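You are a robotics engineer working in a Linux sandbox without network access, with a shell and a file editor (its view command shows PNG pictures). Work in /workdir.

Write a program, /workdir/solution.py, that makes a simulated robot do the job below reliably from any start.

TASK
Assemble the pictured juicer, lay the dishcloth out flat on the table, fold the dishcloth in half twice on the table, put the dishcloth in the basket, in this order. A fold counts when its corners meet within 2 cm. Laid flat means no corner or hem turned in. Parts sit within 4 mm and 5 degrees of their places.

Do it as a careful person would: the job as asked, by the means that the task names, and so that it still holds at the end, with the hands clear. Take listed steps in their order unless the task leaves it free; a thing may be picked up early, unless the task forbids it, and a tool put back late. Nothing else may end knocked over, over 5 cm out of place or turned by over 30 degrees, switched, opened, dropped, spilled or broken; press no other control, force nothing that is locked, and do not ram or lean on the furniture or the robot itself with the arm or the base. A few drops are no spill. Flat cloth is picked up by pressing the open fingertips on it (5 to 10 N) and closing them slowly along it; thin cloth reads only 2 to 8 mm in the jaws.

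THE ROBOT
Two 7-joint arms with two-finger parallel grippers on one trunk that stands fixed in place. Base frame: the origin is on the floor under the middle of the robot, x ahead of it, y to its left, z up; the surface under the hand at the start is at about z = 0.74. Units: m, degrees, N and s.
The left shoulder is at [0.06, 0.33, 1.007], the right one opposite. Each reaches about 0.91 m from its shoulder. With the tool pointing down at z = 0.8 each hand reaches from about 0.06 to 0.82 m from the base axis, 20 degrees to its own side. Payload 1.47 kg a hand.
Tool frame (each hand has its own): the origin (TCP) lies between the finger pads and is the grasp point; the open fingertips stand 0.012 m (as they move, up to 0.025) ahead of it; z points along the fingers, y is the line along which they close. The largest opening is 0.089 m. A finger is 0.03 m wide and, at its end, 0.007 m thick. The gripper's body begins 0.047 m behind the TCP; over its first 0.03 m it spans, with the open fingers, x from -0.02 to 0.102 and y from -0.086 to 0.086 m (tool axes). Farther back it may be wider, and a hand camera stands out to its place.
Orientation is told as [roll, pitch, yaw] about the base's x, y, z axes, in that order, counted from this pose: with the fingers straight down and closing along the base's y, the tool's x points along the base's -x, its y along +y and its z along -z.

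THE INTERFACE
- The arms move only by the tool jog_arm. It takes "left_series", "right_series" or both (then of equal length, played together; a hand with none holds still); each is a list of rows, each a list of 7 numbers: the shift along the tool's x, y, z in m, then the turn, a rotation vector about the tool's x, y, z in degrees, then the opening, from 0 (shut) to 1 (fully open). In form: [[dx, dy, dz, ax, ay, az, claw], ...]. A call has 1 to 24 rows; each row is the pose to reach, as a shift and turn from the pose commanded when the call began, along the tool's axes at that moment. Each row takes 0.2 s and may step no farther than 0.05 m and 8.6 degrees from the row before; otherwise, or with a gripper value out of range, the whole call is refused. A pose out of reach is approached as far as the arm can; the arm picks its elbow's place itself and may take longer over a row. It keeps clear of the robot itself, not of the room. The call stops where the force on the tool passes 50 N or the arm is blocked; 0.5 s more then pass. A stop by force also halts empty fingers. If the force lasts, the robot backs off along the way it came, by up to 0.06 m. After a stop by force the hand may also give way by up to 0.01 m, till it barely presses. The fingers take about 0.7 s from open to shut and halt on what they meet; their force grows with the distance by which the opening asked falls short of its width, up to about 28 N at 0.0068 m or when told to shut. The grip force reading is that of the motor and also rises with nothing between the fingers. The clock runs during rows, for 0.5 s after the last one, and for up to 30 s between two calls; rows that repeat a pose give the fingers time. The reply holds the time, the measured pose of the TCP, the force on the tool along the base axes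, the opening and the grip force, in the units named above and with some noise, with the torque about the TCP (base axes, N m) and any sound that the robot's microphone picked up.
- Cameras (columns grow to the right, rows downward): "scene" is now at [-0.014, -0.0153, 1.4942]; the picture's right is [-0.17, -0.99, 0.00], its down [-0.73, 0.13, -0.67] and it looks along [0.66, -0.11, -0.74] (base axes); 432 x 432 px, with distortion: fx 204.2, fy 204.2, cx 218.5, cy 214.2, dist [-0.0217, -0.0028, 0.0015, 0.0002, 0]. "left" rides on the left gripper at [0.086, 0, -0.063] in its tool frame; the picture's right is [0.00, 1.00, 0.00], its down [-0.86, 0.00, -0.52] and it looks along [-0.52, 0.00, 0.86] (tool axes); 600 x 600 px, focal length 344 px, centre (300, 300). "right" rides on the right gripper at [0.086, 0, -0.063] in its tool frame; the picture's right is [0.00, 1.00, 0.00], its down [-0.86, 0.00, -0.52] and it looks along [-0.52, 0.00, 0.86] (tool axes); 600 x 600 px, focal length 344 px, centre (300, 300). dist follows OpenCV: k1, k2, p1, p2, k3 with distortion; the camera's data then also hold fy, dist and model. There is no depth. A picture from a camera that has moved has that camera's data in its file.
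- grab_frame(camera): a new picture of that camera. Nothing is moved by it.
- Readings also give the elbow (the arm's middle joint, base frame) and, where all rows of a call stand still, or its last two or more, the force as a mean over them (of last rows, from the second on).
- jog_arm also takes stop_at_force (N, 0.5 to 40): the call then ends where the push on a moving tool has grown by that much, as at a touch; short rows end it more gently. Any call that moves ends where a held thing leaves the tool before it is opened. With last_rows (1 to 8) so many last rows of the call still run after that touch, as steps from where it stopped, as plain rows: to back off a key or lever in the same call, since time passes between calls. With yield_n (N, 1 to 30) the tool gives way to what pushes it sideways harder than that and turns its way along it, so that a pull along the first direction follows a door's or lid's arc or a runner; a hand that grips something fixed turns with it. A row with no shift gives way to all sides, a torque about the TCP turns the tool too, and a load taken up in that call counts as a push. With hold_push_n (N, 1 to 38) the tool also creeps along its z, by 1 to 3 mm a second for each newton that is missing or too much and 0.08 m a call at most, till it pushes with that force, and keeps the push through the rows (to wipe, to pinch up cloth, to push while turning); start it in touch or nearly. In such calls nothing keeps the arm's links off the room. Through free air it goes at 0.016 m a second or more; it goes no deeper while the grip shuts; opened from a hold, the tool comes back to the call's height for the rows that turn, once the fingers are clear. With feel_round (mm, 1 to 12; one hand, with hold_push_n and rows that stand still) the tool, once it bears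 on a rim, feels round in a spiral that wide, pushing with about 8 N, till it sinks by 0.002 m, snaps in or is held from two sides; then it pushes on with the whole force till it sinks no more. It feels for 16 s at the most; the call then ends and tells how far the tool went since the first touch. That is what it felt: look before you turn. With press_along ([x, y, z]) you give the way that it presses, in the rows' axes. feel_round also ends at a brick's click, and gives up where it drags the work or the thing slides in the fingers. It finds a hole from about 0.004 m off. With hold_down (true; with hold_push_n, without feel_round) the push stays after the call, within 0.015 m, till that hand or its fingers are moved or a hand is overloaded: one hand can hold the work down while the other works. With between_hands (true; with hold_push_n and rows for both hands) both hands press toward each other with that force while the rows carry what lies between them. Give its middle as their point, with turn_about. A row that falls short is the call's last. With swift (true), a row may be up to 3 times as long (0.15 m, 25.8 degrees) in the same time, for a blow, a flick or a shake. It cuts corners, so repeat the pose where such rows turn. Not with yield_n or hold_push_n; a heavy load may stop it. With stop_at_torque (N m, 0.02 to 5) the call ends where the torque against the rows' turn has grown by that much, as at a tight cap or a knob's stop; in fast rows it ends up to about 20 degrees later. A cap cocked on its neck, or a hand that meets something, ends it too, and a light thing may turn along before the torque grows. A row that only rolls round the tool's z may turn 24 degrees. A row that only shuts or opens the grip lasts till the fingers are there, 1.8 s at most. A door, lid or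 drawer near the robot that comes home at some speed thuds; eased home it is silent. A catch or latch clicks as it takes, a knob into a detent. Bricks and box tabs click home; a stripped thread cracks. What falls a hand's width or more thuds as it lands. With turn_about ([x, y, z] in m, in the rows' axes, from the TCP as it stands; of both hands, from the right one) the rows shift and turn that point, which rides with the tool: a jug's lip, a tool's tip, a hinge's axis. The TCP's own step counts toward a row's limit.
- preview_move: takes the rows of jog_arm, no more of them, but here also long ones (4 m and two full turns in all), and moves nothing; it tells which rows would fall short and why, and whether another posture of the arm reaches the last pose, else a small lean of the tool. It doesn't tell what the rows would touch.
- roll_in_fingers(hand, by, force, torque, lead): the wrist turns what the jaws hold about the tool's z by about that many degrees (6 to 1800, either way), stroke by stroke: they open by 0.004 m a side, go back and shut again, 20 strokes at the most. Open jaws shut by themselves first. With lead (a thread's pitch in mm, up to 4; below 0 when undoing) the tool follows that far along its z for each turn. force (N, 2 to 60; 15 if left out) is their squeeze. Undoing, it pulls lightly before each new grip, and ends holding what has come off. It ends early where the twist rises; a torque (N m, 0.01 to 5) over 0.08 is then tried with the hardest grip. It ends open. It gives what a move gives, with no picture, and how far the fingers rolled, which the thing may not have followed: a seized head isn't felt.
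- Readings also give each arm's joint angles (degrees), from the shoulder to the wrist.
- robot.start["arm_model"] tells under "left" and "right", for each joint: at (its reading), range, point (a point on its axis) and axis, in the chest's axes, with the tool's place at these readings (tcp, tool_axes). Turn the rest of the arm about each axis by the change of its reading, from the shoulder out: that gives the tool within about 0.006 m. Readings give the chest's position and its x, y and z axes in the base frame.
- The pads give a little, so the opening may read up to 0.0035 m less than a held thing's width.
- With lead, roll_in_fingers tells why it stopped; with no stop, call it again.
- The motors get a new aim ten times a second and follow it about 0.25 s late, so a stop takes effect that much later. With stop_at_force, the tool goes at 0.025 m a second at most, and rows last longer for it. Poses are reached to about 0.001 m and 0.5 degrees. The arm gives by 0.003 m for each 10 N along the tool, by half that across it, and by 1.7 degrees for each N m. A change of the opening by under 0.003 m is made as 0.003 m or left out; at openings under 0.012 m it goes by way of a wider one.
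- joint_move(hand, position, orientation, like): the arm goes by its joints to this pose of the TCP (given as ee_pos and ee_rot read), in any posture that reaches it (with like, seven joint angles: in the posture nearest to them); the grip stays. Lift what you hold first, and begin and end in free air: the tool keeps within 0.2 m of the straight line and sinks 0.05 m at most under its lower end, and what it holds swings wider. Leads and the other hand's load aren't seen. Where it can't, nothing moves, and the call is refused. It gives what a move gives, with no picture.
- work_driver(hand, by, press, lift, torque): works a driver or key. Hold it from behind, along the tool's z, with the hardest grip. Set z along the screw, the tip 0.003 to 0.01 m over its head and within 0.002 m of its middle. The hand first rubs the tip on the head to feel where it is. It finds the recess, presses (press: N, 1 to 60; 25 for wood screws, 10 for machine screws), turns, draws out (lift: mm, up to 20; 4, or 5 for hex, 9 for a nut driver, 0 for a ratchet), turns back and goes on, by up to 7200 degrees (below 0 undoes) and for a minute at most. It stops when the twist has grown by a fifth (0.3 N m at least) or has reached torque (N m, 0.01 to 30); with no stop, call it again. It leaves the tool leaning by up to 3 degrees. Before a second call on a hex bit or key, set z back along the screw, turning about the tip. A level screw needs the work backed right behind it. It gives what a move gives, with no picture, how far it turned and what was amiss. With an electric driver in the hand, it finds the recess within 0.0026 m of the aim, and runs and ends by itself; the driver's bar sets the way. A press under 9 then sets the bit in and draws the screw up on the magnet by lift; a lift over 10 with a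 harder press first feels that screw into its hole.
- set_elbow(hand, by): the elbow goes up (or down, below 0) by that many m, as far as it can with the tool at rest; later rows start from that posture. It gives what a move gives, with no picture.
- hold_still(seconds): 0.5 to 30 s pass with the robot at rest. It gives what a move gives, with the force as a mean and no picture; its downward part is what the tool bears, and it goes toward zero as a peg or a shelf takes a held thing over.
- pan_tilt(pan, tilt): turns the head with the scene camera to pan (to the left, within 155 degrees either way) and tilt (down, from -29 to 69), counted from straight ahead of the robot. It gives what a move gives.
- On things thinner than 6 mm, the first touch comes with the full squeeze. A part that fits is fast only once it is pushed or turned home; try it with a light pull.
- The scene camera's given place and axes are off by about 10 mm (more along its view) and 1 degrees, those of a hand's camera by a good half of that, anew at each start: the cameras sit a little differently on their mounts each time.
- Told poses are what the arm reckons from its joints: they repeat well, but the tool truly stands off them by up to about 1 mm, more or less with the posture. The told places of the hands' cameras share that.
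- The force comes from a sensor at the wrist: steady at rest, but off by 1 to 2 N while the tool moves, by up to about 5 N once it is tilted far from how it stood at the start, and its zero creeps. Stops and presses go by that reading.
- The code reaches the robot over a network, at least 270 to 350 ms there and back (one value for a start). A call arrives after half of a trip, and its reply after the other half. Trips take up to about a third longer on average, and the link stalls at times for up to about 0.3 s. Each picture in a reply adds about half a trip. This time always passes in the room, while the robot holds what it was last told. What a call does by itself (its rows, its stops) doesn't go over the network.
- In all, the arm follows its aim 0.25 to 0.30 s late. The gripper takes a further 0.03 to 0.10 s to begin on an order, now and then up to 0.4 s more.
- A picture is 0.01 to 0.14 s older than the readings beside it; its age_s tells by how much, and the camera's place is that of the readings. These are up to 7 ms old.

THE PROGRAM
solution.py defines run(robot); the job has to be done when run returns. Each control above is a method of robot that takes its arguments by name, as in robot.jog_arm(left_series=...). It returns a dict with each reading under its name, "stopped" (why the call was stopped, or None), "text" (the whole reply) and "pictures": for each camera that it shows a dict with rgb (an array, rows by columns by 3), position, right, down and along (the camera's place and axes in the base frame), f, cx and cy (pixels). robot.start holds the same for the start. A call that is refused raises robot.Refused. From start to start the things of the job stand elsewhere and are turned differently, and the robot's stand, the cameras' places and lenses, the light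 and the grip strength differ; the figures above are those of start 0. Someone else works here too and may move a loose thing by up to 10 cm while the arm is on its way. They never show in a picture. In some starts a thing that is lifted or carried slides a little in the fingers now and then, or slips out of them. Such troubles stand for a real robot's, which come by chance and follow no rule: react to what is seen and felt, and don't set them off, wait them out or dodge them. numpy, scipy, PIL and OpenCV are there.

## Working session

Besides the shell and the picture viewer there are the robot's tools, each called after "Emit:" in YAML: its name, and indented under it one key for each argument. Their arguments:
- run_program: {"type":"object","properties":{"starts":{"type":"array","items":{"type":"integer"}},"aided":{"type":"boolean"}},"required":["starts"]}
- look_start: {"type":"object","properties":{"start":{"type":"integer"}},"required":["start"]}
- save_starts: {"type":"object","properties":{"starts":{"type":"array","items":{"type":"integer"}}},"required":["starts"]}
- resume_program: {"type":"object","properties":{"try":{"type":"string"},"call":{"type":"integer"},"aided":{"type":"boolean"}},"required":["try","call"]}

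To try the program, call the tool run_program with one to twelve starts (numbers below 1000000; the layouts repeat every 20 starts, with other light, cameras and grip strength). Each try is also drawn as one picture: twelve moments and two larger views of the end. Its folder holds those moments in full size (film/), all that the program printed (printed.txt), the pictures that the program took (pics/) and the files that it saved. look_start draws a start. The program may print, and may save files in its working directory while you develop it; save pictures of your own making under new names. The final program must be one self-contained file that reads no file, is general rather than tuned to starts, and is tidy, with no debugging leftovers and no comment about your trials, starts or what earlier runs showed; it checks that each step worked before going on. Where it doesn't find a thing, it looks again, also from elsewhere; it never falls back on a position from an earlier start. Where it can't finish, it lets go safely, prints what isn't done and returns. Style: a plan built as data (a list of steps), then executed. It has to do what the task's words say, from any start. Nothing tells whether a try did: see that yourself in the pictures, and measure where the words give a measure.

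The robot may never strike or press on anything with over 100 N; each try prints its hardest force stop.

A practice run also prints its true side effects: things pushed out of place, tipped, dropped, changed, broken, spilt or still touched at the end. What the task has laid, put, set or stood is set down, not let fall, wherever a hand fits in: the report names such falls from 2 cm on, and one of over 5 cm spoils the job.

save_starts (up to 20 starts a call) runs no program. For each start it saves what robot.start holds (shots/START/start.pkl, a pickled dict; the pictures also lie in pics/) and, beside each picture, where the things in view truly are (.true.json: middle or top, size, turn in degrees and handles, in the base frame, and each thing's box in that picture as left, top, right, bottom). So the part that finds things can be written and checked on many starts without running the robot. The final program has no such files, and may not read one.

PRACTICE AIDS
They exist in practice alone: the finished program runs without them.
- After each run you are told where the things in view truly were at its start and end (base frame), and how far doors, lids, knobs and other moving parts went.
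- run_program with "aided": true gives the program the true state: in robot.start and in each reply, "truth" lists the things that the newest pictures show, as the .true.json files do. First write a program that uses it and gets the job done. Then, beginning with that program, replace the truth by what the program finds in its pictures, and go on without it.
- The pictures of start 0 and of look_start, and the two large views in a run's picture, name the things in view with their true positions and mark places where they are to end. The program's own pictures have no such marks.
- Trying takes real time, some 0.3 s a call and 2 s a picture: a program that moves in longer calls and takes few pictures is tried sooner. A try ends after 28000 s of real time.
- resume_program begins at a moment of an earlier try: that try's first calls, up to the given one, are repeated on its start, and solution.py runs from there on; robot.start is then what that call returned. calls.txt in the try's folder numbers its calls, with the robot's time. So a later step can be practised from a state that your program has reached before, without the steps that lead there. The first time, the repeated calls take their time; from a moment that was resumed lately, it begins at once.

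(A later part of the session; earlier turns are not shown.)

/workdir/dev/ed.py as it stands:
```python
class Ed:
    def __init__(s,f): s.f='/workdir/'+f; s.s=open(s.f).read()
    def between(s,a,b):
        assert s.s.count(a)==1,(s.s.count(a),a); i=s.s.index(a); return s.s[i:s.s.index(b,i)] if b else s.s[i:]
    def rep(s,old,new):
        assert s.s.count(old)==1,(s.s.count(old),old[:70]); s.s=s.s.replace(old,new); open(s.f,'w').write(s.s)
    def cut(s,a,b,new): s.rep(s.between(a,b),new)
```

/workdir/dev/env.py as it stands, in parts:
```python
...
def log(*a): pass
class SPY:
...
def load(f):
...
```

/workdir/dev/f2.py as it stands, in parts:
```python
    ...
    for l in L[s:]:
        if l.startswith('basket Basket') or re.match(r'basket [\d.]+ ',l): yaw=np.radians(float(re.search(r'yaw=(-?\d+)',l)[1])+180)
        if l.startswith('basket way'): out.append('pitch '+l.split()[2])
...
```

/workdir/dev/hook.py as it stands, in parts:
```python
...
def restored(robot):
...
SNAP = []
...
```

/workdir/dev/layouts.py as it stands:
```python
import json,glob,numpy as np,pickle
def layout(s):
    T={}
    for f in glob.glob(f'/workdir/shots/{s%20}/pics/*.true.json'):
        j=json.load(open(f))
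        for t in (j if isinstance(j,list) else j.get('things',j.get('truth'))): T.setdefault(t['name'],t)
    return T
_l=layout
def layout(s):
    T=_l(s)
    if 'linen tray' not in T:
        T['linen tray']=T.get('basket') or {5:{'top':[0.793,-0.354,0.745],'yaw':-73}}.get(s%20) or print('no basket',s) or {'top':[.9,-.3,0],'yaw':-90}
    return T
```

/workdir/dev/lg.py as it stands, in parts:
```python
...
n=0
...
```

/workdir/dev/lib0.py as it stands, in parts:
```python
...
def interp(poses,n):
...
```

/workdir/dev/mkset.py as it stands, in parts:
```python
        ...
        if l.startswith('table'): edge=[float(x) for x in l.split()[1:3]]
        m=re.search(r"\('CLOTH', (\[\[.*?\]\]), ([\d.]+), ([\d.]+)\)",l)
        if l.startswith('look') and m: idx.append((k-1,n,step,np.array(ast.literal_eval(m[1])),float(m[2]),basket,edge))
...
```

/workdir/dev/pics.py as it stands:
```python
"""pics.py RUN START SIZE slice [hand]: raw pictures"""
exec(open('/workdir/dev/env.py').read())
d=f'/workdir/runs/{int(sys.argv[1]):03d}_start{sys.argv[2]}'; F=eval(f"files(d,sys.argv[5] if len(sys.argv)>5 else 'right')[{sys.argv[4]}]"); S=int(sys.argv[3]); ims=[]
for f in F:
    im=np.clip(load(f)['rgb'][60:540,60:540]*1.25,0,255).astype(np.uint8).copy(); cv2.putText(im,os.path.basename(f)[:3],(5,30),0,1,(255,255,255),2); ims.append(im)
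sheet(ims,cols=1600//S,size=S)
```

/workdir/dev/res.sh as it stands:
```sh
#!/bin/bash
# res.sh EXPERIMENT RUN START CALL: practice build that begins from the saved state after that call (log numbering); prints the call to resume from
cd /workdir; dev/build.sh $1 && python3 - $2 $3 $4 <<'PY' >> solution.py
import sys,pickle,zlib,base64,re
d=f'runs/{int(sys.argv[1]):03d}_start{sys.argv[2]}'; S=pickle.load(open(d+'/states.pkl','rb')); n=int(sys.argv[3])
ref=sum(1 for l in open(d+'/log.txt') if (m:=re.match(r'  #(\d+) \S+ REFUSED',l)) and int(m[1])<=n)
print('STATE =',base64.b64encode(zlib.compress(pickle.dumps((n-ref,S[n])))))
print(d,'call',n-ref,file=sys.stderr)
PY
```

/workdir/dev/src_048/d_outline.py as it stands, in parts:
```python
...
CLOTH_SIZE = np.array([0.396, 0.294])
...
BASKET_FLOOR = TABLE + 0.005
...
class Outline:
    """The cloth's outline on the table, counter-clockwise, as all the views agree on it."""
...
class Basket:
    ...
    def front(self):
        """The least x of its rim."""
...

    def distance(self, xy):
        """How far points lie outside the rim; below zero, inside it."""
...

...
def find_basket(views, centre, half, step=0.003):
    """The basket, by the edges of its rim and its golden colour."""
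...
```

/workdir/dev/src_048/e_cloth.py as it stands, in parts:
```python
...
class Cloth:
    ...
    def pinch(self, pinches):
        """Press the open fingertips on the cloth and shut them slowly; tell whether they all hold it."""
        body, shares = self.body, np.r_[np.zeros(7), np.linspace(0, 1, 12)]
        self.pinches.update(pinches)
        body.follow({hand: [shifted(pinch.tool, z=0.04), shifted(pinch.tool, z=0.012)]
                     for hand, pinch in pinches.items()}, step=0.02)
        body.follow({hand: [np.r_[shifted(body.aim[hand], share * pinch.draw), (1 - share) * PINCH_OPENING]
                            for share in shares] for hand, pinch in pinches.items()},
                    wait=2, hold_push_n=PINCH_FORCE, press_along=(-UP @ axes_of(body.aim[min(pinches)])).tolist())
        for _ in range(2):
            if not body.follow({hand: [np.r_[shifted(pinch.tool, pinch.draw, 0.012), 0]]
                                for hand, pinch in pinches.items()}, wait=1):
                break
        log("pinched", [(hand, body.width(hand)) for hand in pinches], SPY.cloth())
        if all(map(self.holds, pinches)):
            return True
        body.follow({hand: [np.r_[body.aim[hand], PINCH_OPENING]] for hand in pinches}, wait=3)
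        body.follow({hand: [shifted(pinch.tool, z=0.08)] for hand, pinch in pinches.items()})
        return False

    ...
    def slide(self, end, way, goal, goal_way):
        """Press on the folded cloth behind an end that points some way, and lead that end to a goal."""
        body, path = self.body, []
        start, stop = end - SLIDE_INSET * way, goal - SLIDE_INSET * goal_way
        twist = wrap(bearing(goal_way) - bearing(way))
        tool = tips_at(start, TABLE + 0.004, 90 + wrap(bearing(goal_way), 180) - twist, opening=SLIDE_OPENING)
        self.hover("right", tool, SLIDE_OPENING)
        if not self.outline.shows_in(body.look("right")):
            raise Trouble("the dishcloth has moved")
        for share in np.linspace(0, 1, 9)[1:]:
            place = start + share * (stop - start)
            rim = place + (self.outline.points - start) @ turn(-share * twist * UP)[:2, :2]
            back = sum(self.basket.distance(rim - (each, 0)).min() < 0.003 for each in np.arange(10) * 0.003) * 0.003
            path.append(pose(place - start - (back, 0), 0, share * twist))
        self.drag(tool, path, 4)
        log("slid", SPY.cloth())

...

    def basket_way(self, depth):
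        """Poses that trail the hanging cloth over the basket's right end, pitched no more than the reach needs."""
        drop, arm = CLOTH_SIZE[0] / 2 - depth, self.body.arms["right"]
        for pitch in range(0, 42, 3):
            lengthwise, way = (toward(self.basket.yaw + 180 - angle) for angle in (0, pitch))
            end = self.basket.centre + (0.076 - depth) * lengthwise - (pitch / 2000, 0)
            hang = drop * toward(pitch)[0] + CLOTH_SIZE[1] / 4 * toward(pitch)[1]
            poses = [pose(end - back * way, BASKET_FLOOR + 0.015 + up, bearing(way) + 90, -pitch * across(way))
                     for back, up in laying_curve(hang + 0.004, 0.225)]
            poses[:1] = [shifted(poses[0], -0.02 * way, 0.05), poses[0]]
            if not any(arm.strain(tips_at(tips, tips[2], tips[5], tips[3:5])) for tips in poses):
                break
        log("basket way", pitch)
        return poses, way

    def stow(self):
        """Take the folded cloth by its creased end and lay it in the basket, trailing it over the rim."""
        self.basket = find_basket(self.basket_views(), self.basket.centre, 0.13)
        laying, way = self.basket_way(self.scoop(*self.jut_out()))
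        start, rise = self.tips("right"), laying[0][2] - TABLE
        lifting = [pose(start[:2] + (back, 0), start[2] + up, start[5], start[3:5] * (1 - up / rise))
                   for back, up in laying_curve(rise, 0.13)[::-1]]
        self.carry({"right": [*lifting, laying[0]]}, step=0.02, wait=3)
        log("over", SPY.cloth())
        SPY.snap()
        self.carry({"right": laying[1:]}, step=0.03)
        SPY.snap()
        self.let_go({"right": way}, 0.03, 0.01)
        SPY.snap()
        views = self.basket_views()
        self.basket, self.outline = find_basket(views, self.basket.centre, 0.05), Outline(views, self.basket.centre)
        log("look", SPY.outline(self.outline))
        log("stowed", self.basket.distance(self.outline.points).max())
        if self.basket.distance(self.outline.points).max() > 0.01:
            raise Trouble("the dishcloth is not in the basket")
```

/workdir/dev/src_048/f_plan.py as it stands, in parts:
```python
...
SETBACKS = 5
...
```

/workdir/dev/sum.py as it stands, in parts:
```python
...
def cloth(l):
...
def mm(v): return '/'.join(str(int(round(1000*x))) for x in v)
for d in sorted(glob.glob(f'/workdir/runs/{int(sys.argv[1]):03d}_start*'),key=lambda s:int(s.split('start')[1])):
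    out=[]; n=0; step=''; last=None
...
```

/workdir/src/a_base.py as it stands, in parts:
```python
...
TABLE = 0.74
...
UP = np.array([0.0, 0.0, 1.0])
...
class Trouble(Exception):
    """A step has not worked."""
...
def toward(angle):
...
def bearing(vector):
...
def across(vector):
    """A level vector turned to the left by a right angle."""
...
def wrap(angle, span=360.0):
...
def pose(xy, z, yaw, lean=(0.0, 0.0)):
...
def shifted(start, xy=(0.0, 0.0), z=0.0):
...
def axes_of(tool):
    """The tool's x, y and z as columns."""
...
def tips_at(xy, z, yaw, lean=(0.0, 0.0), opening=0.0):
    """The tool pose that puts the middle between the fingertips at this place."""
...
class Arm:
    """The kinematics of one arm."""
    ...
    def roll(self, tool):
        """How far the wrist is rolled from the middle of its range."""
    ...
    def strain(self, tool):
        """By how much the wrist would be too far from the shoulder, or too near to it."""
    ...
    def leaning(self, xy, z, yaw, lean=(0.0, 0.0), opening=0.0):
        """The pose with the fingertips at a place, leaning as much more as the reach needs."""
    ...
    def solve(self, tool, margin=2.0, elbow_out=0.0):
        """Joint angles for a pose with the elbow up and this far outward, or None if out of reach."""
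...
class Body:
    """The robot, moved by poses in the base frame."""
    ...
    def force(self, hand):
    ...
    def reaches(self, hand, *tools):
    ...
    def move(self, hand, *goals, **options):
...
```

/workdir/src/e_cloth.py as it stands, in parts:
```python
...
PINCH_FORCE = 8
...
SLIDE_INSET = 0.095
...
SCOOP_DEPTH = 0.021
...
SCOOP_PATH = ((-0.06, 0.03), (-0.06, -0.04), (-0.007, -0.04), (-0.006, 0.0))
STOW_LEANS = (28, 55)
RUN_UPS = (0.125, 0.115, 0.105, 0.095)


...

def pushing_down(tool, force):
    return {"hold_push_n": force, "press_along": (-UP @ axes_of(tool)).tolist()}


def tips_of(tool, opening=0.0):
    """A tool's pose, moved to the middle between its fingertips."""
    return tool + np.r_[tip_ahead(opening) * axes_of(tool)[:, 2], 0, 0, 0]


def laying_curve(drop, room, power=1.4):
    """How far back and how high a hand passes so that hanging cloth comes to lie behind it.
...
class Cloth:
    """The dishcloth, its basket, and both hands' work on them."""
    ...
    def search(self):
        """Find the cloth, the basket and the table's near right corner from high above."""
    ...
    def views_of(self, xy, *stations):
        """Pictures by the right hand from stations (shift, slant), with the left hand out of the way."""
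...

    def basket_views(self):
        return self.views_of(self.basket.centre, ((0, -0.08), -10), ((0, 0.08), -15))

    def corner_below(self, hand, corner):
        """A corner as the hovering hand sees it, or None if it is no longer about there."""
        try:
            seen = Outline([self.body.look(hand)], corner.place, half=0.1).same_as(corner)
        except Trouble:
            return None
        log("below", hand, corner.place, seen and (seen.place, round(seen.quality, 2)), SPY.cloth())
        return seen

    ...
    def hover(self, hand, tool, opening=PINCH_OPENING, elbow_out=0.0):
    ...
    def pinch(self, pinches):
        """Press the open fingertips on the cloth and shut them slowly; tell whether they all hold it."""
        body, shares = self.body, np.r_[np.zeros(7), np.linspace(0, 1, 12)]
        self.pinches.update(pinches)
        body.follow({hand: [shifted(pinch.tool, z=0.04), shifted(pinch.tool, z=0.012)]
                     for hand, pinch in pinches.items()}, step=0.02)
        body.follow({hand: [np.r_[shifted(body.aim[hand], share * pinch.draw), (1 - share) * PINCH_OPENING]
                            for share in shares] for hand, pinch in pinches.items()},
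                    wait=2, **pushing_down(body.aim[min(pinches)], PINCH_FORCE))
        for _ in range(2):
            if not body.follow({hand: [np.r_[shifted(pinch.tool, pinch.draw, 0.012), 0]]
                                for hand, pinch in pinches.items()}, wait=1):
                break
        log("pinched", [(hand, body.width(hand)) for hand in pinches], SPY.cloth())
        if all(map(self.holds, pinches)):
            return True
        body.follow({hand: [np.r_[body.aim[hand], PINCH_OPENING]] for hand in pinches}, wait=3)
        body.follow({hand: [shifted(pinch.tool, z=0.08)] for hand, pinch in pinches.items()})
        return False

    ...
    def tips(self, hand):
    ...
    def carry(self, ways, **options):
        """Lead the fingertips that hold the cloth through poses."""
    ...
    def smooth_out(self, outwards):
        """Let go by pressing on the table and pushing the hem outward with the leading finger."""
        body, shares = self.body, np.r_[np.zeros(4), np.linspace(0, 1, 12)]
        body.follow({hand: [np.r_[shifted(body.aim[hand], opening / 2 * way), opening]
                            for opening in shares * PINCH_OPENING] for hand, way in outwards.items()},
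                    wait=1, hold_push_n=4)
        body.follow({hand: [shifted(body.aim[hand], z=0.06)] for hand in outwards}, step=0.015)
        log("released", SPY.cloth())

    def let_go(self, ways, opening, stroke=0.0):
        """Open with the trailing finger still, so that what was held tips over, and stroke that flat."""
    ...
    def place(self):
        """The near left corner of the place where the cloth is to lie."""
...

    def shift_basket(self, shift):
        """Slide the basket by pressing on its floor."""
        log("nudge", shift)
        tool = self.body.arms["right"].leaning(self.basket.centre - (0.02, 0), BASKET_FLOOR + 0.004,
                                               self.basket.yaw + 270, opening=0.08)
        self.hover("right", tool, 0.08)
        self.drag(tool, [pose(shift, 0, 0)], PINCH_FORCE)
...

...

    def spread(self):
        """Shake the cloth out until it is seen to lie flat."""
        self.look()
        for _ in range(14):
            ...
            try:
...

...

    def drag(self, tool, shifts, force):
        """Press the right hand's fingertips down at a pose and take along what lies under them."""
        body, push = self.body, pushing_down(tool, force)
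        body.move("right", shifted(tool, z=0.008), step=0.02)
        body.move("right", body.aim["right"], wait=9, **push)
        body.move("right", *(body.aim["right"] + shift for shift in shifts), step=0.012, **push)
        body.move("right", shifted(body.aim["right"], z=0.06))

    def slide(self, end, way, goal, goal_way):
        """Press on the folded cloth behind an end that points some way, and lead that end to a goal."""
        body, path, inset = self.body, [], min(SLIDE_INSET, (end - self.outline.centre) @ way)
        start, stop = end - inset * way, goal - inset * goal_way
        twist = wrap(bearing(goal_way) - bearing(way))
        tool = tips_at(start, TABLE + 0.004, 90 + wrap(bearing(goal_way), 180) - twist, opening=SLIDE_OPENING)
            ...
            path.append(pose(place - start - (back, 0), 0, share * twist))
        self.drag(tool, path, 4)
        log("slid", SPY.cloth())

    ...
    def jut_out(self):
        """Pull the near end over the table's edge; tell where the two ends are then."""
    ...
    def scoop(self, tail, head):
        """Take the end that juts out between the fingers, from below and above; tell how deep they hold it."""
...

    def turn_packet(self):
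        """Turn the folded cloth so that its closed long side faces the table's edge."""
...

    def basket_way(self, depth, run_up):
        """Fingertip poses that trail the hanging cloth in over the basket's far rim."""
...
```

View /workdir/v/m.png

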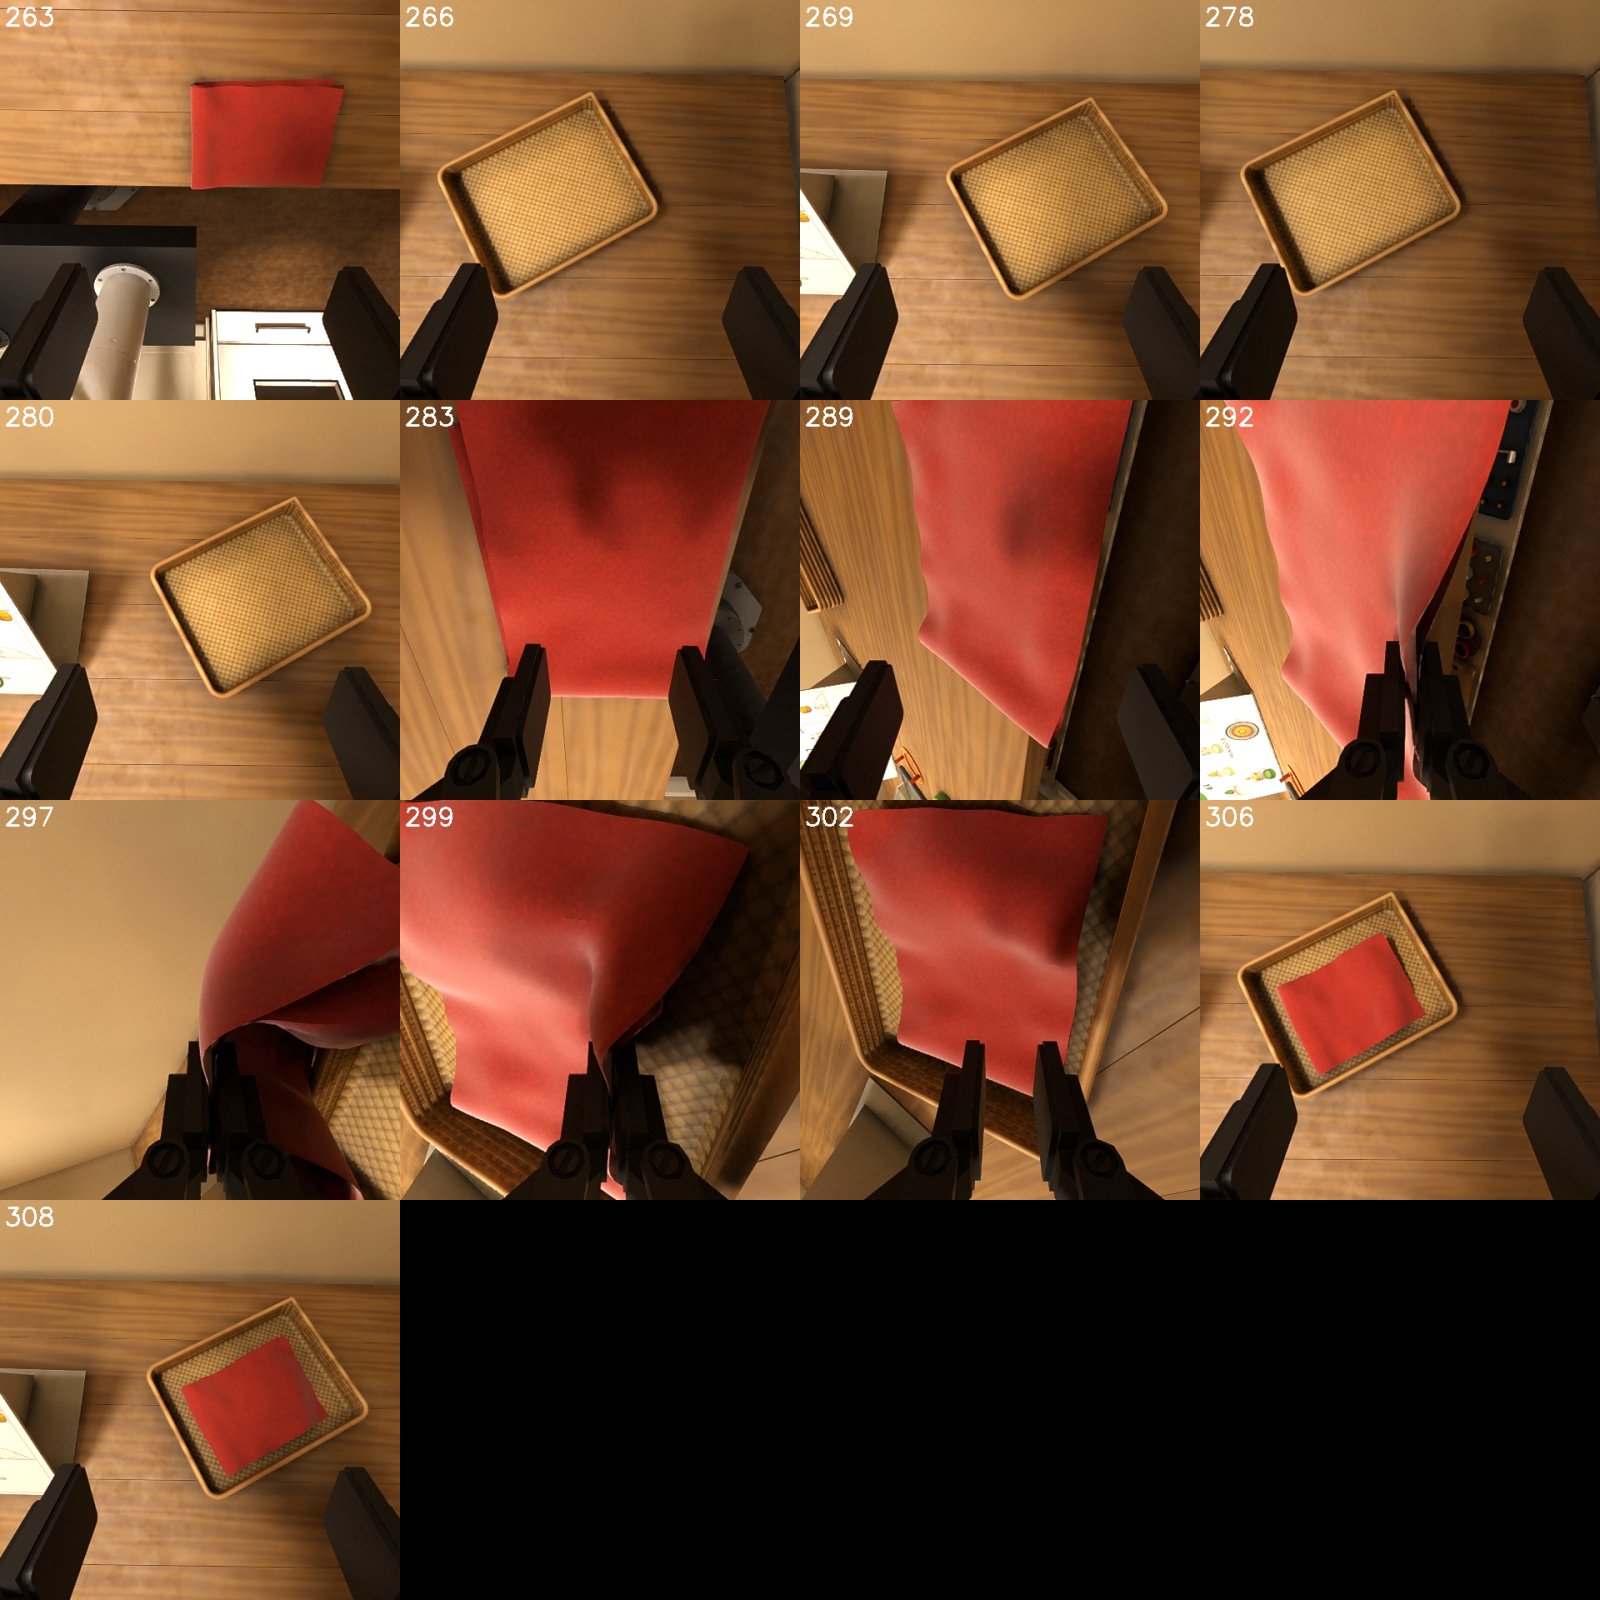

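```bash
cd /workdir
cat > /tmp/e2.py <<'EOF'
exec(open('/workdir/dev/ed.py').read())
E=Ed('src/e_cloth.py')
E.rep('''        body, path, inset = self.body, [], min(SLIDE_INSET, (end - self.outline.centre) @ way)
        start, stop = end - inset * way, goal - inset * goal_way
''','''        body, path = self.body, []
        start, stop = end - SLIDE_INSET * way, goal - SLIDE_INSET * goal_way
''')
E.cut('''    def drag(self, tool''','''    def slide(''','')
E.rep('''        self.drag(tool, path, 4)
''','''        body.move("right", shifted(tool, z=0.008), step=0.02)
        body.move("right", body.aim["right"], wait=9, hold_push_n=4)
        body.move("right", *(body.aim["right"] + shift for shift in path), step=0.012, hold_push_n=4)
        body.move("right", shifted(body.aim["right"], z=0.06))
''')
E.rep('''                    wait=2, **pushing_down(body.aim[min(pinches)], PINCH_FORCE))''',
'''                    wait=2, hold_push_n=PINCH_FORCE, press_along=(-UP @ axes_of(body.aim[min(pinches)])).tolist())''')
E.cut('''def pushing_down''','''def tips_of(''','')
E.cut('''    def shift_basket(self''','''    def spread(''','''    def look_at_basket(self):
        views = self.views_of(self.basket.centre, ((0, -0.08), -10), ((0, 0.08), -15))
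        self.basket = find_basket(views, self.basket.centre, 0.13)
        return views

    def shift_basket(self, outward):
        """Slide the basket along its short axis, by both fingertips against the inside of a wall."""
        log("nudge", outward)
        body, way = self.body, np.sign(outward) * toward(self.basket.yaw + 90)
        tool = body.arms["right"].leaning(self.basket.centre + 0.066 * way, BASKET_FLOOR + 0.012,
                                          self.basket.yaw + 270, opening=0.08)
        self.hover("right", tool, 0.08)
        body.move("right", tool, step=0.02)
        for shift in (BASKET_PLAY, abs(outward) - BASKET_PLAY):
            body.move("right", shifted(body.aim["right"], (BASKET_PLAY + abs(outward)) / 2 * way), step=0.006)
            log("pushed", body.force("right"))
        body.move("right", shifted(body.aim["right"], -0.008 * way), shifted(body.aim["right"], -0.008 * way, 0.06))
        self.look_at_basket()

    def make_room(self):
        """Look at the basket, and slide it back as far as it stands in the flat cloth's place."""
        self.look_at_basket()
        lack = self.place()[0] + CLOTH_SIZE[1] + 0.04 - self.basket.front()
        if lack > 0.01:
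            self.shift_basket(lack)

''')
E.cut('''    def basket_views(self''','''    def corner_below(''','')
E.cut('''    def turn_packet(self''','','''    def basket_way(self, depth):
        """Poses that trail the hanging cloth over the basket's left end, pitched no more than the reach needs."""
        drop, arm = CLOTH_SIZE[0] / 2 - depth, self.body.arms["right"]
        for pitch in range(0, 42, 3):
            lengthwise, way = (toward(self.basket.yaw + angle) for angle in (0, pitch))
            end = self.basket.centre + (0.082 - depth) * lengthwise - (pitch / 2000, 0)
            hang = drop * toward(pitch)[0] + CLOTH_SIZE[1] / 4 * toward(pitch)[1]
            curve = laying_curve(hang + 0.004, 0.2)
            poses = [pose(end - back * way, BASKET_FLOOR + 0.015 + up, bearing(way) + 270,
                          pitch * across(way) - np.interp(up, (0, 0.1), STOW_LEANS) * way)
                     for back, up in (curve[0] + (0, 0.045), *curve)]
            if not any(arm.strain(tips_at(tips, tips[2], tips[5], tips[3:5])) for tips in poses):
                break
        log("basket way", pitch)
        return poses, way, pitch

    def stow(self):
        """Take the folded cloth by its creased end and lay it in the basket, trailing it over the rim."""
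        self.look_at_basket()
        if self.basket_way(SCOOP_DEPTH)[2] > 12:
            self.shift_basket(-0.04)
        laying, way, _ = self.basket_way(self.scoop(*self.jut_out()))
        start, rise = self.tips("right"), laying[0][2] - TABLE
        lifting = [pose(start[:2] + (back, 0), start[2] + up, start[5], start[3:5] * (1 - up / rise))
                   for back, up in laying_curve(rise, 0.13)[::-1]]
        self.carry({"right": [*lifting, laying[0]]}, step=0.02, wait=3)
        log("over", SPY.cloth())
        SPY.snap()
        self.carry({"right": laying[1:]}, step=0.03)
        log("laid", SPY.cloth())
        SPY.snap()
        self.let_go({"right": way}, 0.03, 0.01)
        SPY.snap()
        self.outline = Outline(self.look_at_basket(), self.basket.centre)
        log("look", SPY.outline(self.outline))
        log("stowed", self.basket.distance(self.outline.points).max())
        if self.basket.distance(self.outline.points).max() > 0.01:
            raise Trouble("the dishcloth is not in the basket")
''')
E.rep('''STOW_LEANS = (28, 55)
RUN_UPS = (0.125, 0.115, 0.105, 0.095)
''','''STOW_LEANS = (10, 30)
BASKET_PLAY = 0.018
''')
EOF
python3 /tmp/e2.py && cat > dev/t_stow.py <<'EOF'
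exec(open('/workdir/dev/env.py').read())
exec(open('/workdir/dev/layouts.py').read())
class R: pass
for s in range(20):
    r=R(); r.start=pickle.load(open(f'/workdir/shots/{s}/start.pkl','rb')); b=Body(r); C=Cloth(b,None)
    T=layout(s); t=T['linen tray']; B=Basket(np.array((t.get('centre') or t['top'])[:2]),wrap(t['yaw']+90,180)-90)
    if s==1: B=Basket(np.array([.839,-.25]),-90)
    out=[]
    for d in (0.04,0):
        C.basket=Basket(B.centre-d*toward(B.yaw+90),B.yaw); W,way,p=C.basket_way(.021); out.append(p)
    L=T.get('leaflet')
    print(s,B.centre,B.yaw,out[::-1],W[0].round(3), b.reaches('right',*[tips_at(t,t[2],t[5],t[3:5]) for t in W[::4]]),L and (L['centre'][0],round(L['centre'][1]-.21,3),L['yaw']))
print(L)
EOF
python3 dev/t_stow.py
```

```text
0 [ 0.771 -0.402] -116.0 [6, 0] [  0.81   -0.269   0.973  15.899  26.139 160.   ] True (0.715, -0.19, -90.0)
no basket 1
1 [ 0.839 -0.25 ] -90 [21, 12] [  0.757  -0.124   0.981   8.854  35.533 201.   ] True (0.855, -0.002, -98.0)
2 [ 0.742 -0.302] -81.0 [3, 0] [  0.708  -0.167   0.97   -3.303  29.968 192.   ] True (0.81, -0.111, -91.0)
3 [ 0.8   -0.346] -98.0 [12, 3] [  0.772  -0.207   0.977   9.878  30.764 184.   ] True None
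4 [ 0.765 -0.295] -77.0 [9, 0] [  0.699  -0.169   0.975  -2.894  31.187 202.   ] True (0.767, -0.045, -88.0)
5 [ 0.793 -0.354] -73.0 [39, 18] [  0.626  -0.3     0.973  -3.063  49.108 236.   ] False (0.714, -0.127, -91.0)
6 [ 0.85  -0.393] -72.0 [39, 39] [  0.682  -0.342   0.973  -3.919  49.047 237.   ] False (0.809, -0.182, -86.0)
7 [ 0.698 -0.414] -78.0 [0, 0] [  0.669  -0.278   0.966  -6.237  29.344 192.   ] True (0.705, -0.099, -94.0)
8 [ 0.656 -0.336] -109.0 [0, 0] [  0.701  -0.205   0.966   9.767  28.366 161.   ] True (0.718, -0.099, -96.0)
9 [ 0.695 -0.234] -62.0 [0, 0] [  0.63   -0.111   0.966 -14.084  26.488 208.   ] True (0.713, 0.025, -91.0)
10 [ 0.768 -0.276] -102.0 [6, 0] [  0.773  -0.137   0.973   9.103  29.208 174.   ] True (0.718, -0.095, -88.0)
11 [ 0.706 -0.408] -86.0 [0, 0] [  0.696  -0.269   0.966  -2.093  29.927 184.   ] True (0.717, -0.232, -93.0)
12 [ 0.819 -0.398] -94.0 [21, 9] [  0.746  -0.268   0.981  11.311  34.829 197.   ] True (0.761, -0.203, -94.0)
13 [ 0.777 -0.225] -116.0 [9, 3] [  0.804  -0.089   0.975  17.378  26.058 163.   ] True (0.761, 0.016, -87.0)
14 [ 0.869 -0.412] -61.0 [39, 39] [  0.694  -0.39    0.973 -13.206  47.398 248.   ] False (0.818, -0.145, -91.0)
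15 [ 0.882 -0.25 ] -74.0 [39, 39] [  0.715  -0.194   0.973  -2.205  49.154 235.   ] False None
16 [ 0.838 -0.242] -81.0 [36, 15] [  0.688  -0.161   0.975   4.243  46.669 225.   ] True None
17 [ 0.811 -0.249] -94.0 [12, 6] [  0.773  -0.112   0.977   7.708  31.378 188.   ] True (0.758, -0.051, -91.0)
18 [ 0.789 -0.352] -82.0 [18, 6] [  0.701  -0.233   0.98    3.027  34.855 206.   ] True (0.715, -0.14, -90.0)
19 [ 0.683 -0.265] -93.0 [0, 0] [  0.69   -0.126   0.966   1.57   29.959 177.   ] True (0.765, -0.079, -87.0)
{'name': 'leaflet', 'centre': [0.765, 0.131, 0.873], 'size': [0.42, 0.193, 0.265], 'yaw': -87.0, 'tilt': 0, 'foot_top_z': [0.74, 1.005], 'box': [115, 122, 210, 194]}
```

```bash
cd /workdir && cat > /tmp/t.py <<'EOF'
exec(open('/workdir/dev/env.py').read())
st=pickle.load(open('/workdir/shots/0/start.pkl','rb')); arm=Arm(st,'right')
for edge in (.185,.235,.285,.335):
  for yaw in (90,270):
    out=[]
    for low in SCOOP_PATH[1::2]:
        on,up=low+.085/2*toward(45)
        t=tips_at((edge+on,-.53),TABLE+up,yaw,(45,0),.085)
        a=arm.solve(t); out.append((round(arm.roll(t)),a if a is None else a.round()))
    print(edge,yaw,out)
EOF
python3 /tmp/t.py; for s in 79 73 76 65; do grep -n -B8 "^scooped" runs/048_start$s/log.txt | grep "#" | tail -3 | cut -c1-200; done; grep -n "joint" runs/048_start79/calls.txt | tail -2 | cut -c1-200
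```

```text
0.185 90 [(-23, array([-91.,   3., -10., 169.,  72.,  47., -80.])), (-35, array([-75., -13., -11., 175.,  75.,  44., -64.]))]
0.185 270 [(157, None), (145, array([ -24.,  -51., -106.,  179.,  -39.,   20., -173.]))]
0.235 90 [(-34, array([-86.,   3.,   0., 170.,  87.,  45., -80.])), (-43, array([-67., -10.,  -2., 172.,  92.,  41., -64.]))]
0.235 270 [(146, None), (137, None)]
0.285 90 [(-43, array([-71.,   4.,   0., 168., 101.,  43., -79.])), (-50, array([-55.,  -6.,  -0., 168., 105.,  37., -65.]))]
0.285 270 [(137, None), (130, None)]
0.335 90 [(-50, array([-59.,   6.,   0., 164., 113.,  41., -78.])), (-55, array([-46.,  -1.,  -0., 162., 115.,  34., -65.]))]
0.335 270 [(130, None), (125, None)]
275-  #202 pic right
276-  #203 468.6 jog_a 15  r [0.2486, -0.539, 0.7789] [-45.0, 0.1, 91.4] F[-0.5, -0.1, -0.2] w0.085   
277-  #204 471.9 jog_a 13  r [0.2115, -0.5388, 0.7607] [-46.1, -0.1, 91.4] F[1.98, -0.91, 13.98] w0.0059   
259-  #188 pic right
260-  #189 441.0 jog_a 15  r [0.2491, -0.5233, 0.778] [-45.0, -0.1, 94.6] F[-0.2, -0.6, -0.1] w0.0855   
261-  #190 444.6 jog_a 13  r [0.2114, -0.5256, 0.7599] [-45.6, 0.2, 94.9] F[2.04, -0.29, 13.55] w0.0065   
308-  #223 pic right
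309-  #224 514.2 jog_a 15  r [0.3509, -0.5284, 0.7784] [-45.1, 0.1, 90.5] F[-0.3, -0.5, -0.5] w0.0852   
310-  #225 517.8 jog_a 13  r [0.3128, -0.5286, 0.7591] [-45.3, -0.1, 90.5] F[1.42, 0.12, 5.91] w0.0141   
262-  #191 pic right
263-  #192 440.6 jog_a 15  r [0.1987, -0.5409, 0.7795] [-44.8, -0.1, 91.2] F[0.3, -0.1, -0.7] w0.0853   
264-  #193 444.1 jog_a 13  r [0.1612, -0.5409, 0.7606] [-45.8, 0.0, 91.4] F[3.93, 0.26, 13.9] w0.0068   
218:218 503.8 s joint_move
221:221 509.9 s joint_move
```

```bash
cd /workdir && cat > /tmp/t.py <<'EOF'
exec(open('/workdir/dev/env.py').read())
exec(open('/workdir/dev/layouts.py').read())
st=pickle.load(open('/workdir/shots/0/start.pkl','rb')); arm=Arm(st,'right')
def need(B,sense,lean):
    out=[]
    for k in (1,8,16):
        for pitch in range(0,60,3):
            L=sense*toward(B.yaw); o=toward(B.yaw+90)
            end=B.centre+.061*L
            back,up=laying_curve(.181,.2)[k]
            tp=pose(end-back*L,BASKET_FLOOR+.015+up,B.yaw+270,pitch*o-np.interp(up,(0,.1),(lean/3,lean))*L)
            if not arm.strain(tips_at(tp,tp[2],tp[5],tp[3:5])): break
        out.append(pitch)
    return out
for s in range(20):
    T=layout(s); t=T['linen tray']; B=Basket(np.array((t.get('centre') or t['top'])[:2]),wrap(t['yaw']+90,180)-90)
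    if s==1: B=Basket(np.array([.839,-.25]),-90)
    B2=Basket(B.centre-.042*toward(B.yaw+90),B.yaw)
    print(s,B.centre,B.yaw,'left-in',need(B,1,0),need(B,1,25),'pulled',need(B2,1,0),need(B2,1,25),'| right-in',need(B,-1,35),'pulled',need(B2,-1,35))
EOF
python3 /tmp/t.py
```

```text
0 [ 0.771 -0.402] -116.0 left-in [21, 6, 0] [6, 0, 0] pulled [12, 0, 0] [0, 0, 0] | right-in [9, 18, 15] pulled [0, 9, 6]
no basket 1
1 [ 0.839 -0.25 ] -90 left-in [27, 18, 15] [21, 18, 15] pulled [18, 9, 6] [12, 9, 6] | right-in [21, 24, 21] pulled [12, 15, 12]
2 [ 0.742 -0.302] -81.0 left-in [0, 0, 0] [0, 0, 0] pulled [0, 0, 0] [0, 0, 0] | right-in [0, 0, 0] pulled [0, 0, 0]
3 [ 0.8   -0.346] -98.0 left-in [18, 9, 6] [12, 9, 6] pulled [9, 3, 0] [3, 0, 0] | right-in [12, 15, 12] pulled [3, 6, 3]
4 [ 0.765 -0.295] -77.0 left-in [3, 3, 3] [3, 6, 6] pulled [0, 0, 0] [0, 0, 0] | right-in [3, 0, 0] pulled [0, 0, 0]
5 [ 0.793 -0.354] -73.0 left-in [6, 6, 12] [9, 18, 15] pulled [0, 0, 3] [0, 9, 6] | right-in [9, 0, 0] pulled [0, 0, 0]
6 [ 0.85  -0.393] -72.0 left-in [15, 21, 30] [24, 33, 36] pulled [6, 12, 18] [15, 24, 24] | right-in [24, 12, 12] pulled [12, 3, 3]
7 [ 0.698 -0.414] -78.0 left-in [0, 0, 0] [0, 0, 0] pulled [0, 0, 0] [0, 0, 0] | right-in [0, 0, 0] pulled [0, 0, 0]
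8 [ 0.656 -0.336] -109.0 left-in [0, 0, 0] [0, 0, 0] pulled [0, 0, 0] [0, 0, 0] | right-in [0, 0, 0] pulled [0, 0, 0]
9 [ 0.695 -0.234] -62.0 left-in [0, 0, 0] [0, 0, 0] pulled [0, 0, 0] [0, 0, 0] | right-in [0, 0, 0] pulled [0, 0, 0]
10 [ 0.768 -0.276] -102.0 left-in [18, 6, 0] [6, 0, 0] pulled [9, 0, 0] [0, 0, 0] | right-in [6, 15, 9] pulled [0, 6, 3]
11 [ 0.706 -0.408] -86.0 left-in [0, 0, 0] [0, 0, 0] pulled [0, 0, 0] [0, 0, 0] | right-in [0, 0, 0] pulled [0, 0, 0]
12 [ 0.819 -0.398] -94.0 left-in [18, 15, 12] [15, 15, 15] pulled [9, 6, 3] [6, 6, 6] | right-in [15, 15, 15] pulled [6, 6, 6]
13 [ 0.777 -0.225] -116.0 left-in [36, 9, 0] [12, 0, 0] pulled [27, 3, 0] [3, 0, 0] | right-in [15, 33, 27] pulled [6, 24, 18]
14 [ 0.869 -0.412] -61.0 left-in [15, 27, 54] [30, 54, 57] pulled [6, 18, 36] [21, 42, 48] | right-in [36, 12, 12] pulled [21, 0, 3]
15 [ 0.882 -0.25 ] -74.0 left-in [27, 27, 33] [30, 36, 36] pulled [18, 18, 21] [21, 24, 24] | right-in [33, 27, 24] pulled [21, 15, 15]
16 [ 0.838 -0.242] -81.0 left-in [21, 18, 18] [21, 21, 21] pulled [15, 9, 9] [12, 12, 9] | right-in [21, 21, 18] pulled [9, 9, 9]
17 [ 0.811 -0.249] -94.0 left-in [24, 15, 9] [15, 9, 9] pulled [15, 6, 0] [6, 0, 0] | right-in [15, 21, 18] pulled [6, 12, 9]
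18 [ 0.789 -0.352] -82.0 left-in [9, 6, 9] [9, 12, 9] pulled [0, 0, 0] [0, 3, 3] | right-in [6, 3, 3] pulled [0, 0, 0]
19 [ 0.683 -0.265] -93.0 left-in [0, 0, 0] [0, 0, 0] pulled [0, 0, 0] [0, 0, 0] | right-in [0, 0, 0] pulled [0, 0, 0]
```

```bash
cd /workdir && cat > /tmp/e3.py <<'EOF'
exec(open('/workdir/dev/ed.py').read())
E=Ed('src/e_cloth.py')
E.cut('''    def basket_way(self''','''    def stow(''','''    def basket_way(self, depth):
        """Poses that trail the hanging cloth over one end of the basket, pitched no more than the reach needs."""
        drop, arm = CLOTH_SIZE[0] / 2 - depth, self.body.arms["right"]
        for pitch, sense in itertools.product(range(0, 42, 3), SENSES):
            lengthwise, way = (sense * toward(self.basket.yaw + sense * angle) for angle in (0, pitch))
            end, outward = self.basket.centre + (0.08 - depth) * lengthwise - (pitch / 2000, 0), sense * across(way)
            hang = drop * toward(pitch)[0] + CLOTH_SIZE[1] / 4 * toward(pitch)[1]
            poses = [pose(end - back * way, BASKET_FLOOR + 0.015 + up, bearing(outward) + 180,
                          pitch * outward - np.interp(up, (0, 0.1), STOW_LEANS) * lengthwise)
                     for back, up in laying_curve(hang + 0.004, 0.2)]
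            if not any(arm.strain(tips_at(tips, tips[2], tips[5], tips[3:5])) for tips in poses[6:]):
                break
        log("basket way", pitch, sense)
        return [shifted(poses[0], z=0.045), *poses], way, pitch

''')
E.rep('''STOW_LEANS = (10, 30)
''','''STOW_LEANS = (10, 30)
SENSES = (1, -1)
''')
EOF
python3 /tmp/e3.py; cat > dev/x15.py <<'EOF'
def experiment(robot):
    global SETBACKS, SENSES, STOW_LEANS
    SNAP.append('right')
    b, J, C = restored(robot)
    C.shift_basket(-0.13)
    SENSES, STOW_LEANS = (1,), (10, 25)
    C.stow()
EOF
dev/res.sh dev/x15.py 48 74 210
cat > dev/f3.py <<'EOF'
"""f3.py RUN: corner offsets in the packet's own frame (toward crease 2, toward the hems, up), layers from the table up as folded"""
import sys,re,glob,ast,itertools,numpy as np
def cloth(l):
    m=re.search(r"\('CLOTH', (\[\[.*?\]\]), ([\d.]+), ([\d.]+)\)",l)
    return m and np.array(ast.literal_eval(m[1]))
I=lambda v:re.sub(r' +',' ',str(np.round(1000*np.array(v)).astype(int))).replace('[ ','[')
D=lambda c:round(1000*max(np.linalg.norm(a-b) for a,b in itertools.combinations(c,2)))
for d in sorted(glob.glob(f'/workdir/runs/{int(sys.argv[1]):03d}_start*'),key=lambda s:int(s.split('start')[1])):
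    L=open(d+'/log.txt').read().split('\n'); j=[i for i,l in enumerate(L) if l.startswith('jut')]
    if not j: continue
    s=j[-1]; c=cloth(next(l for l in L[s::-1] if l.startswith('slid'))); o=np.argsort(c[:,2]); out=[]
    f=lambda c,u,v:' '.join(I([(p-c.mean(0))[:2]@u,(p-c.mean(0))[:2]@v]) for p in c[o])+f' D{D(c)}'
    U=np.array([-1,0]),np.array([0,1])
    out.append('F2 '+f(c,*U)+' z'+I(c[o,2]-.74)); yaw=sense=None
    for l in L:
        if re.match(r'basket [\d.]+ ',l): yaw=np.radians(float(re.search(r'yaw=(-?\d+)',l)[1]))
    for l in L[s:]:
        if l.startswith('basket way'): out.append('pitch '+l[11:]); sense=int(l.split()[3])
        if l.startswith('scooped'): out.append('sc '+f(cloth(l),*U))
        if l.startswith('released') and sense: out.append('IN '+f(cloth(l),sense*np.array([np.cos(yaw),np.sin(yaw)]),np.array([np.sin(yaw),-np.cos(yaw)])*-1)+' z'+I(cloth(l)[o,2]-.745))
    print(d.split('start')[1],' | '.join(out))
EOF
```

```text
runs/048_start74 call 210
```

Emit:
resume_program:
  try: "048_start74"
  call: 210
  aided: true

```text
start 74: the program ran to its end; ended at 546 s after 29 calls; force stops 0; side effects: none; picture: runs/051_start74/film.png
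truly, at the start (base frame, m): juicer stand middle [0.407, -0.016, 0.754], turned 102.0 degrees; juice cup middle [0.572, 0.338, 0.781], turned 15.0 degrees; pip strainer middle [0.397, 0.317, 0.757], turned -85.0 degrees; pulp sieve middle [0.581, 0.02, 0.753], turned 16.0 degrees; lemon cone middle [0.47, 0.203, 0.771], turned -85.0 degrees; dust dome middle [0.588, 0.193, 0.778], turned -85.0 degrees; lime cone middle [0.415, 0.15, 0.761], turned -85.0 degrees; dome grip middle [0.374, 0.211, 0.755], turned -85.0 degrees; dishcloth middle [0.469, -0.451, 0.752], its own corners [[0.62, -0.45, 0.741], [0.521, -0.569, 0.742], [0.386, -0.416, 0.741], [0.437, -0.276, 0.741]], 43% lying open; table top [0.685, 0.165, 0.74], turned 90.0 degrees; linen tray top [0.869, -0.412, 0.745], turned -61.0 degrees; draining tray middle [0.491, 0.257, 0.746], turned -85.0 degrees; leaflet middle [0.818, 0.065, 0.873], turned -91.0 degrees
truly, at the end (base frame, m): juicer stand middle [0.407, -0.016, 0.754], turned 102.0 degrees; juice cup middle [0.572, 0.338, 0.781], turned 15.0 degrees; pip strainer middle [0.397, 0.317, 0.757], turned -85.0 degrees; pulp sieve middle [0.581, 0.02, 0.753], turned 16.0 degrees; lemon cone middle [0.47, 0.203, 0.771], turned -85.0 degrees; dust dome middle [0.588, 0.193, 0.778], turned -85.0 degrees; lime cone middle [0.415, 0.15, 0.761], turned -85.0 degrees; dome grip middle [0.374, 0.211, 0.755], turned -85.0 degrees; dishcloth middle [0.529, -0.551, 0.745], its own corners [[0.596, -0.492, 0.753], [0.604, -0.506, 0.794], [0.602, -0.499, 0.742], [0.592, -0.487, 0.756]], 26% lying open; table top [0.685, 0.165, 0.74], turned 90.0 degrees; linen tray top [0.724, -0.494, 0.745], turned -60.0 degrees; basket middle [0.724, -0.494, 0.76],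 turned -60.0 degrees
<run_path>.Trouble: the dishcloth has moved
```

```bash
cd /workdir && python3 dev/lg.py 51 74 | cut -c1-220; python3 dev/f3.py 51; python3 dev/pics.py 51 74 400 -- -6: 2>/dev/null || python3 dev/pics.py 51 74 400 -6:
```

```text
nudge -.13
  #211 490.0 j 9  r [.8086 -.4449 .8518] [7.4 9.4 -149.6] F[.1 .7 -.2] w0.0789
  #212 492.4 j 4  r [.8089 -.4438 .772] [7.4 9.5 -149.6] F[.3 .7 -.1] w0.0789
  #213 495.8 j 13  r [.7455 -.4812 .7727] [7.4 9.5 -149.6] F[1.6 1.5 .7] w0.0792
pushed [1.6 1.5 .7]
  #214 499.2 j 13  r [.6814 -.5185 .7727] [7.4 9.5 -149.6] F[.8 1.2 .2] w0.0789
pushed [.8 1.2 .2]
  #215 500.7 j 3  r [.6869 -.5142 .8318] [7.3 9.4 -149.7] F[.0 .6 -.8] w0.0789
  #216 503.9 j 8  r [.6874 -.5145 1.0889] [7.3 9.5 -149.5] F[.2 .5 -.3] w0.0789
  #217 505.8 joint 0  r [.7662 -.4918 1.0889] [.3 40.9 -179.8] F[.4 .2 -1.2] w0.0789
  #218 507.4 j 3  r [.7662 -.4919 1.0889] [-.3 41.0 179.9] F[.15 .38 -.99] w0.0887
  #220 509.4 joint 0  r [.7358 -.3318 1.0781] [.2 46.4 -179.9] F[.3 .2 -.7] w0.0887
basket .887 Basket(centre=([ .757 -.473]) yaw=-60)
  #222 512.3 j 2  r [.7362 -.3323 1.089] [.1 46.3 -179.9] F[.2 .3 -.9] w0.0887
  #223 514.9 joint 0  r [.6543 -.5523 1.0886] [-.2 40.8 179.8] F[.1 .4 -.9] w0.0887
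  #225 517.7 joint 0  r [.6243 -.3935 1.0785] [-.2 46.1 179.8] F[.3 .3 -.9] w0.0887
basket .927 Basket(centre=([ .756 -.474]) yaw=-60)
basket way 39 1
nudge -.04
  #227 523.2 j 14  r [.6991 -.5069 .8519] [.0 .2 -150.1] F[.1 .8 -.2] w0.08
  #228 525.0 j 4  r [.6989 -.5077 .7722] [.0 .2 -150.1] F[.0 .5 .0] w0.08
  #229 526.8 j 5  r [.6745 -.5213 .7723] [.1 .3 -150.1] F[2.0 1.4 .5] w0.08
pushed [2.  1.4 .5]
  #230 528.6 j 5  r [.6491 -.5364 .7717] [.1 .2 -150.1] F[1.0 1.0 .3] w0.08
pushed [1.  1.  .3]
  #231 530.2 j 3  r [.6559 -.5324 .8324] [.1 .1 -150.1] F[.5 .5 .3] w0.08
  #232 532.6 j 8  r [.6458 -.5292 1.0889] [.0 .1 -150.0] F[.0 .4 -.3] w0.08
  #233 534.9 joint 0  r [.6529 -.5543 1.0886] [.2 40.9 -179.7] F[.2 .4 -.7] w0.08
  #234 536.5 j 3  r [.6531 -.5541 1.0887] [.2 40.9 -179.6] F[.21 .39 -.74] w0.0887
  #236 538.5 joint 0  r [.6228 -.3938 1.0783] [.0 46.1 179.7] F[.5 .5 -1.3] w0.0887
basket .911 Basket(centre=([ .725 -.493]) yaw=-60)
  #238 545.8 j 21  r [.5609 -.532 .8477] [-.1 .2 91.2] F[.2 .6 .3] w0.0496
shows 275 .0
Traceback (most recent call last):
  File "solution.py" line 1843 in run
    try: experiment(SPY)
         ~~~~~~~~~~^^^^^
  File "solution.py" line 1922 in experiment
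    C.stow()
    ~~~~~~^^
  File "solution.py" line 1731 in stow
    laying way _ = self.basket_way(self.scoop(*self.jut_out()))
                                                 ~~~~~~~~~~~~^^
  File "solution.py" line 1665 in jut_out
    self.slide(head way head + shift way)
    ~~~~~~~~~~^^^^^^^^^^^^^^^^^^^^^^^^^^^^^^
  File "solution.py" line 1634 in slide
    raise Trouble("the dishcloth has moved")
<run_path>.Trouble: the dishcloth has moved

wall 131 sim 545.8
```

```bash
cd /workdir && cat > /tmp/e4.py <<'EOF'
exec(open('/workdir/dev/ed.py').read())
E=Ed('src/e_cloth.py')
E.cut('''        for shift in (BASKET_PLAY''','''        self.look_at_basket()

    def make_room''','''        pushed = shifted(tool, (BASKET_PLAY + abs(outward)) * way)
        body.move("right", pushed, step=0.008)
        body.move("right", shifted(body.aim["right"], -0.008 * way), shifted(body.aim["right"], -0.008 * way, 0.06))
''')
E.rep('''        self.look_at_basket()
        if self.basket_way(SCOOP_DEPTH)[2] > 12:
            self.shift_basket(-0.04)
        laying, way, _ = self.basket_way(self.scoop(*self.jut_out()))
''','''        ends = self.jut_out()
        self.look_at_basket()
        if self.basket_way(SCOOP_DEPTH)[2] > 12:
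            self.shift_basket(-0.04)
        laying, way, _ = self.basket_way(self.scoop(*ends))
''')
EOF
python3 /tmp/e4.py; cat > dev/x15.py <<'EOF'
def experiment(robot):
    global SETBACKS, SENSES, STOW_LEANS
    SNAP.append('right')
    b, J, C = restored(robot)
    ends = C.jut_out(); C.jut_out = lambda: ends
    way = toward(C.basket.yaw + 180)
    tool = b.arms['right'].leaning(C.basket.centre + 0.09 * way, BASKET_FLOOR + 0.012, C.basket.yaw + 180, opening=0.08)
    C.hover('right', tool, 0.08); b.move('right', tool, step=0.02); b.move('right', shifted(tool, 0.12 * way), step=0.01)
    b.move('right', shifted(tool, 0.11 * way), shifted(tool, 0.11 * way, 0.06))
    C.basket = Basket(C.basket.centre + 0.1 * way, C.basket.yaw)
    C.shift_basket(-0.12); C.shift_basket = lambda s: None
    SENSES, STOW_LEANS = (1,), (10, 25)
    C.stow()
EOF
dev/res.sh dev/x15.py 48 74 210
```

```text
runs/048_start74 call 210
```

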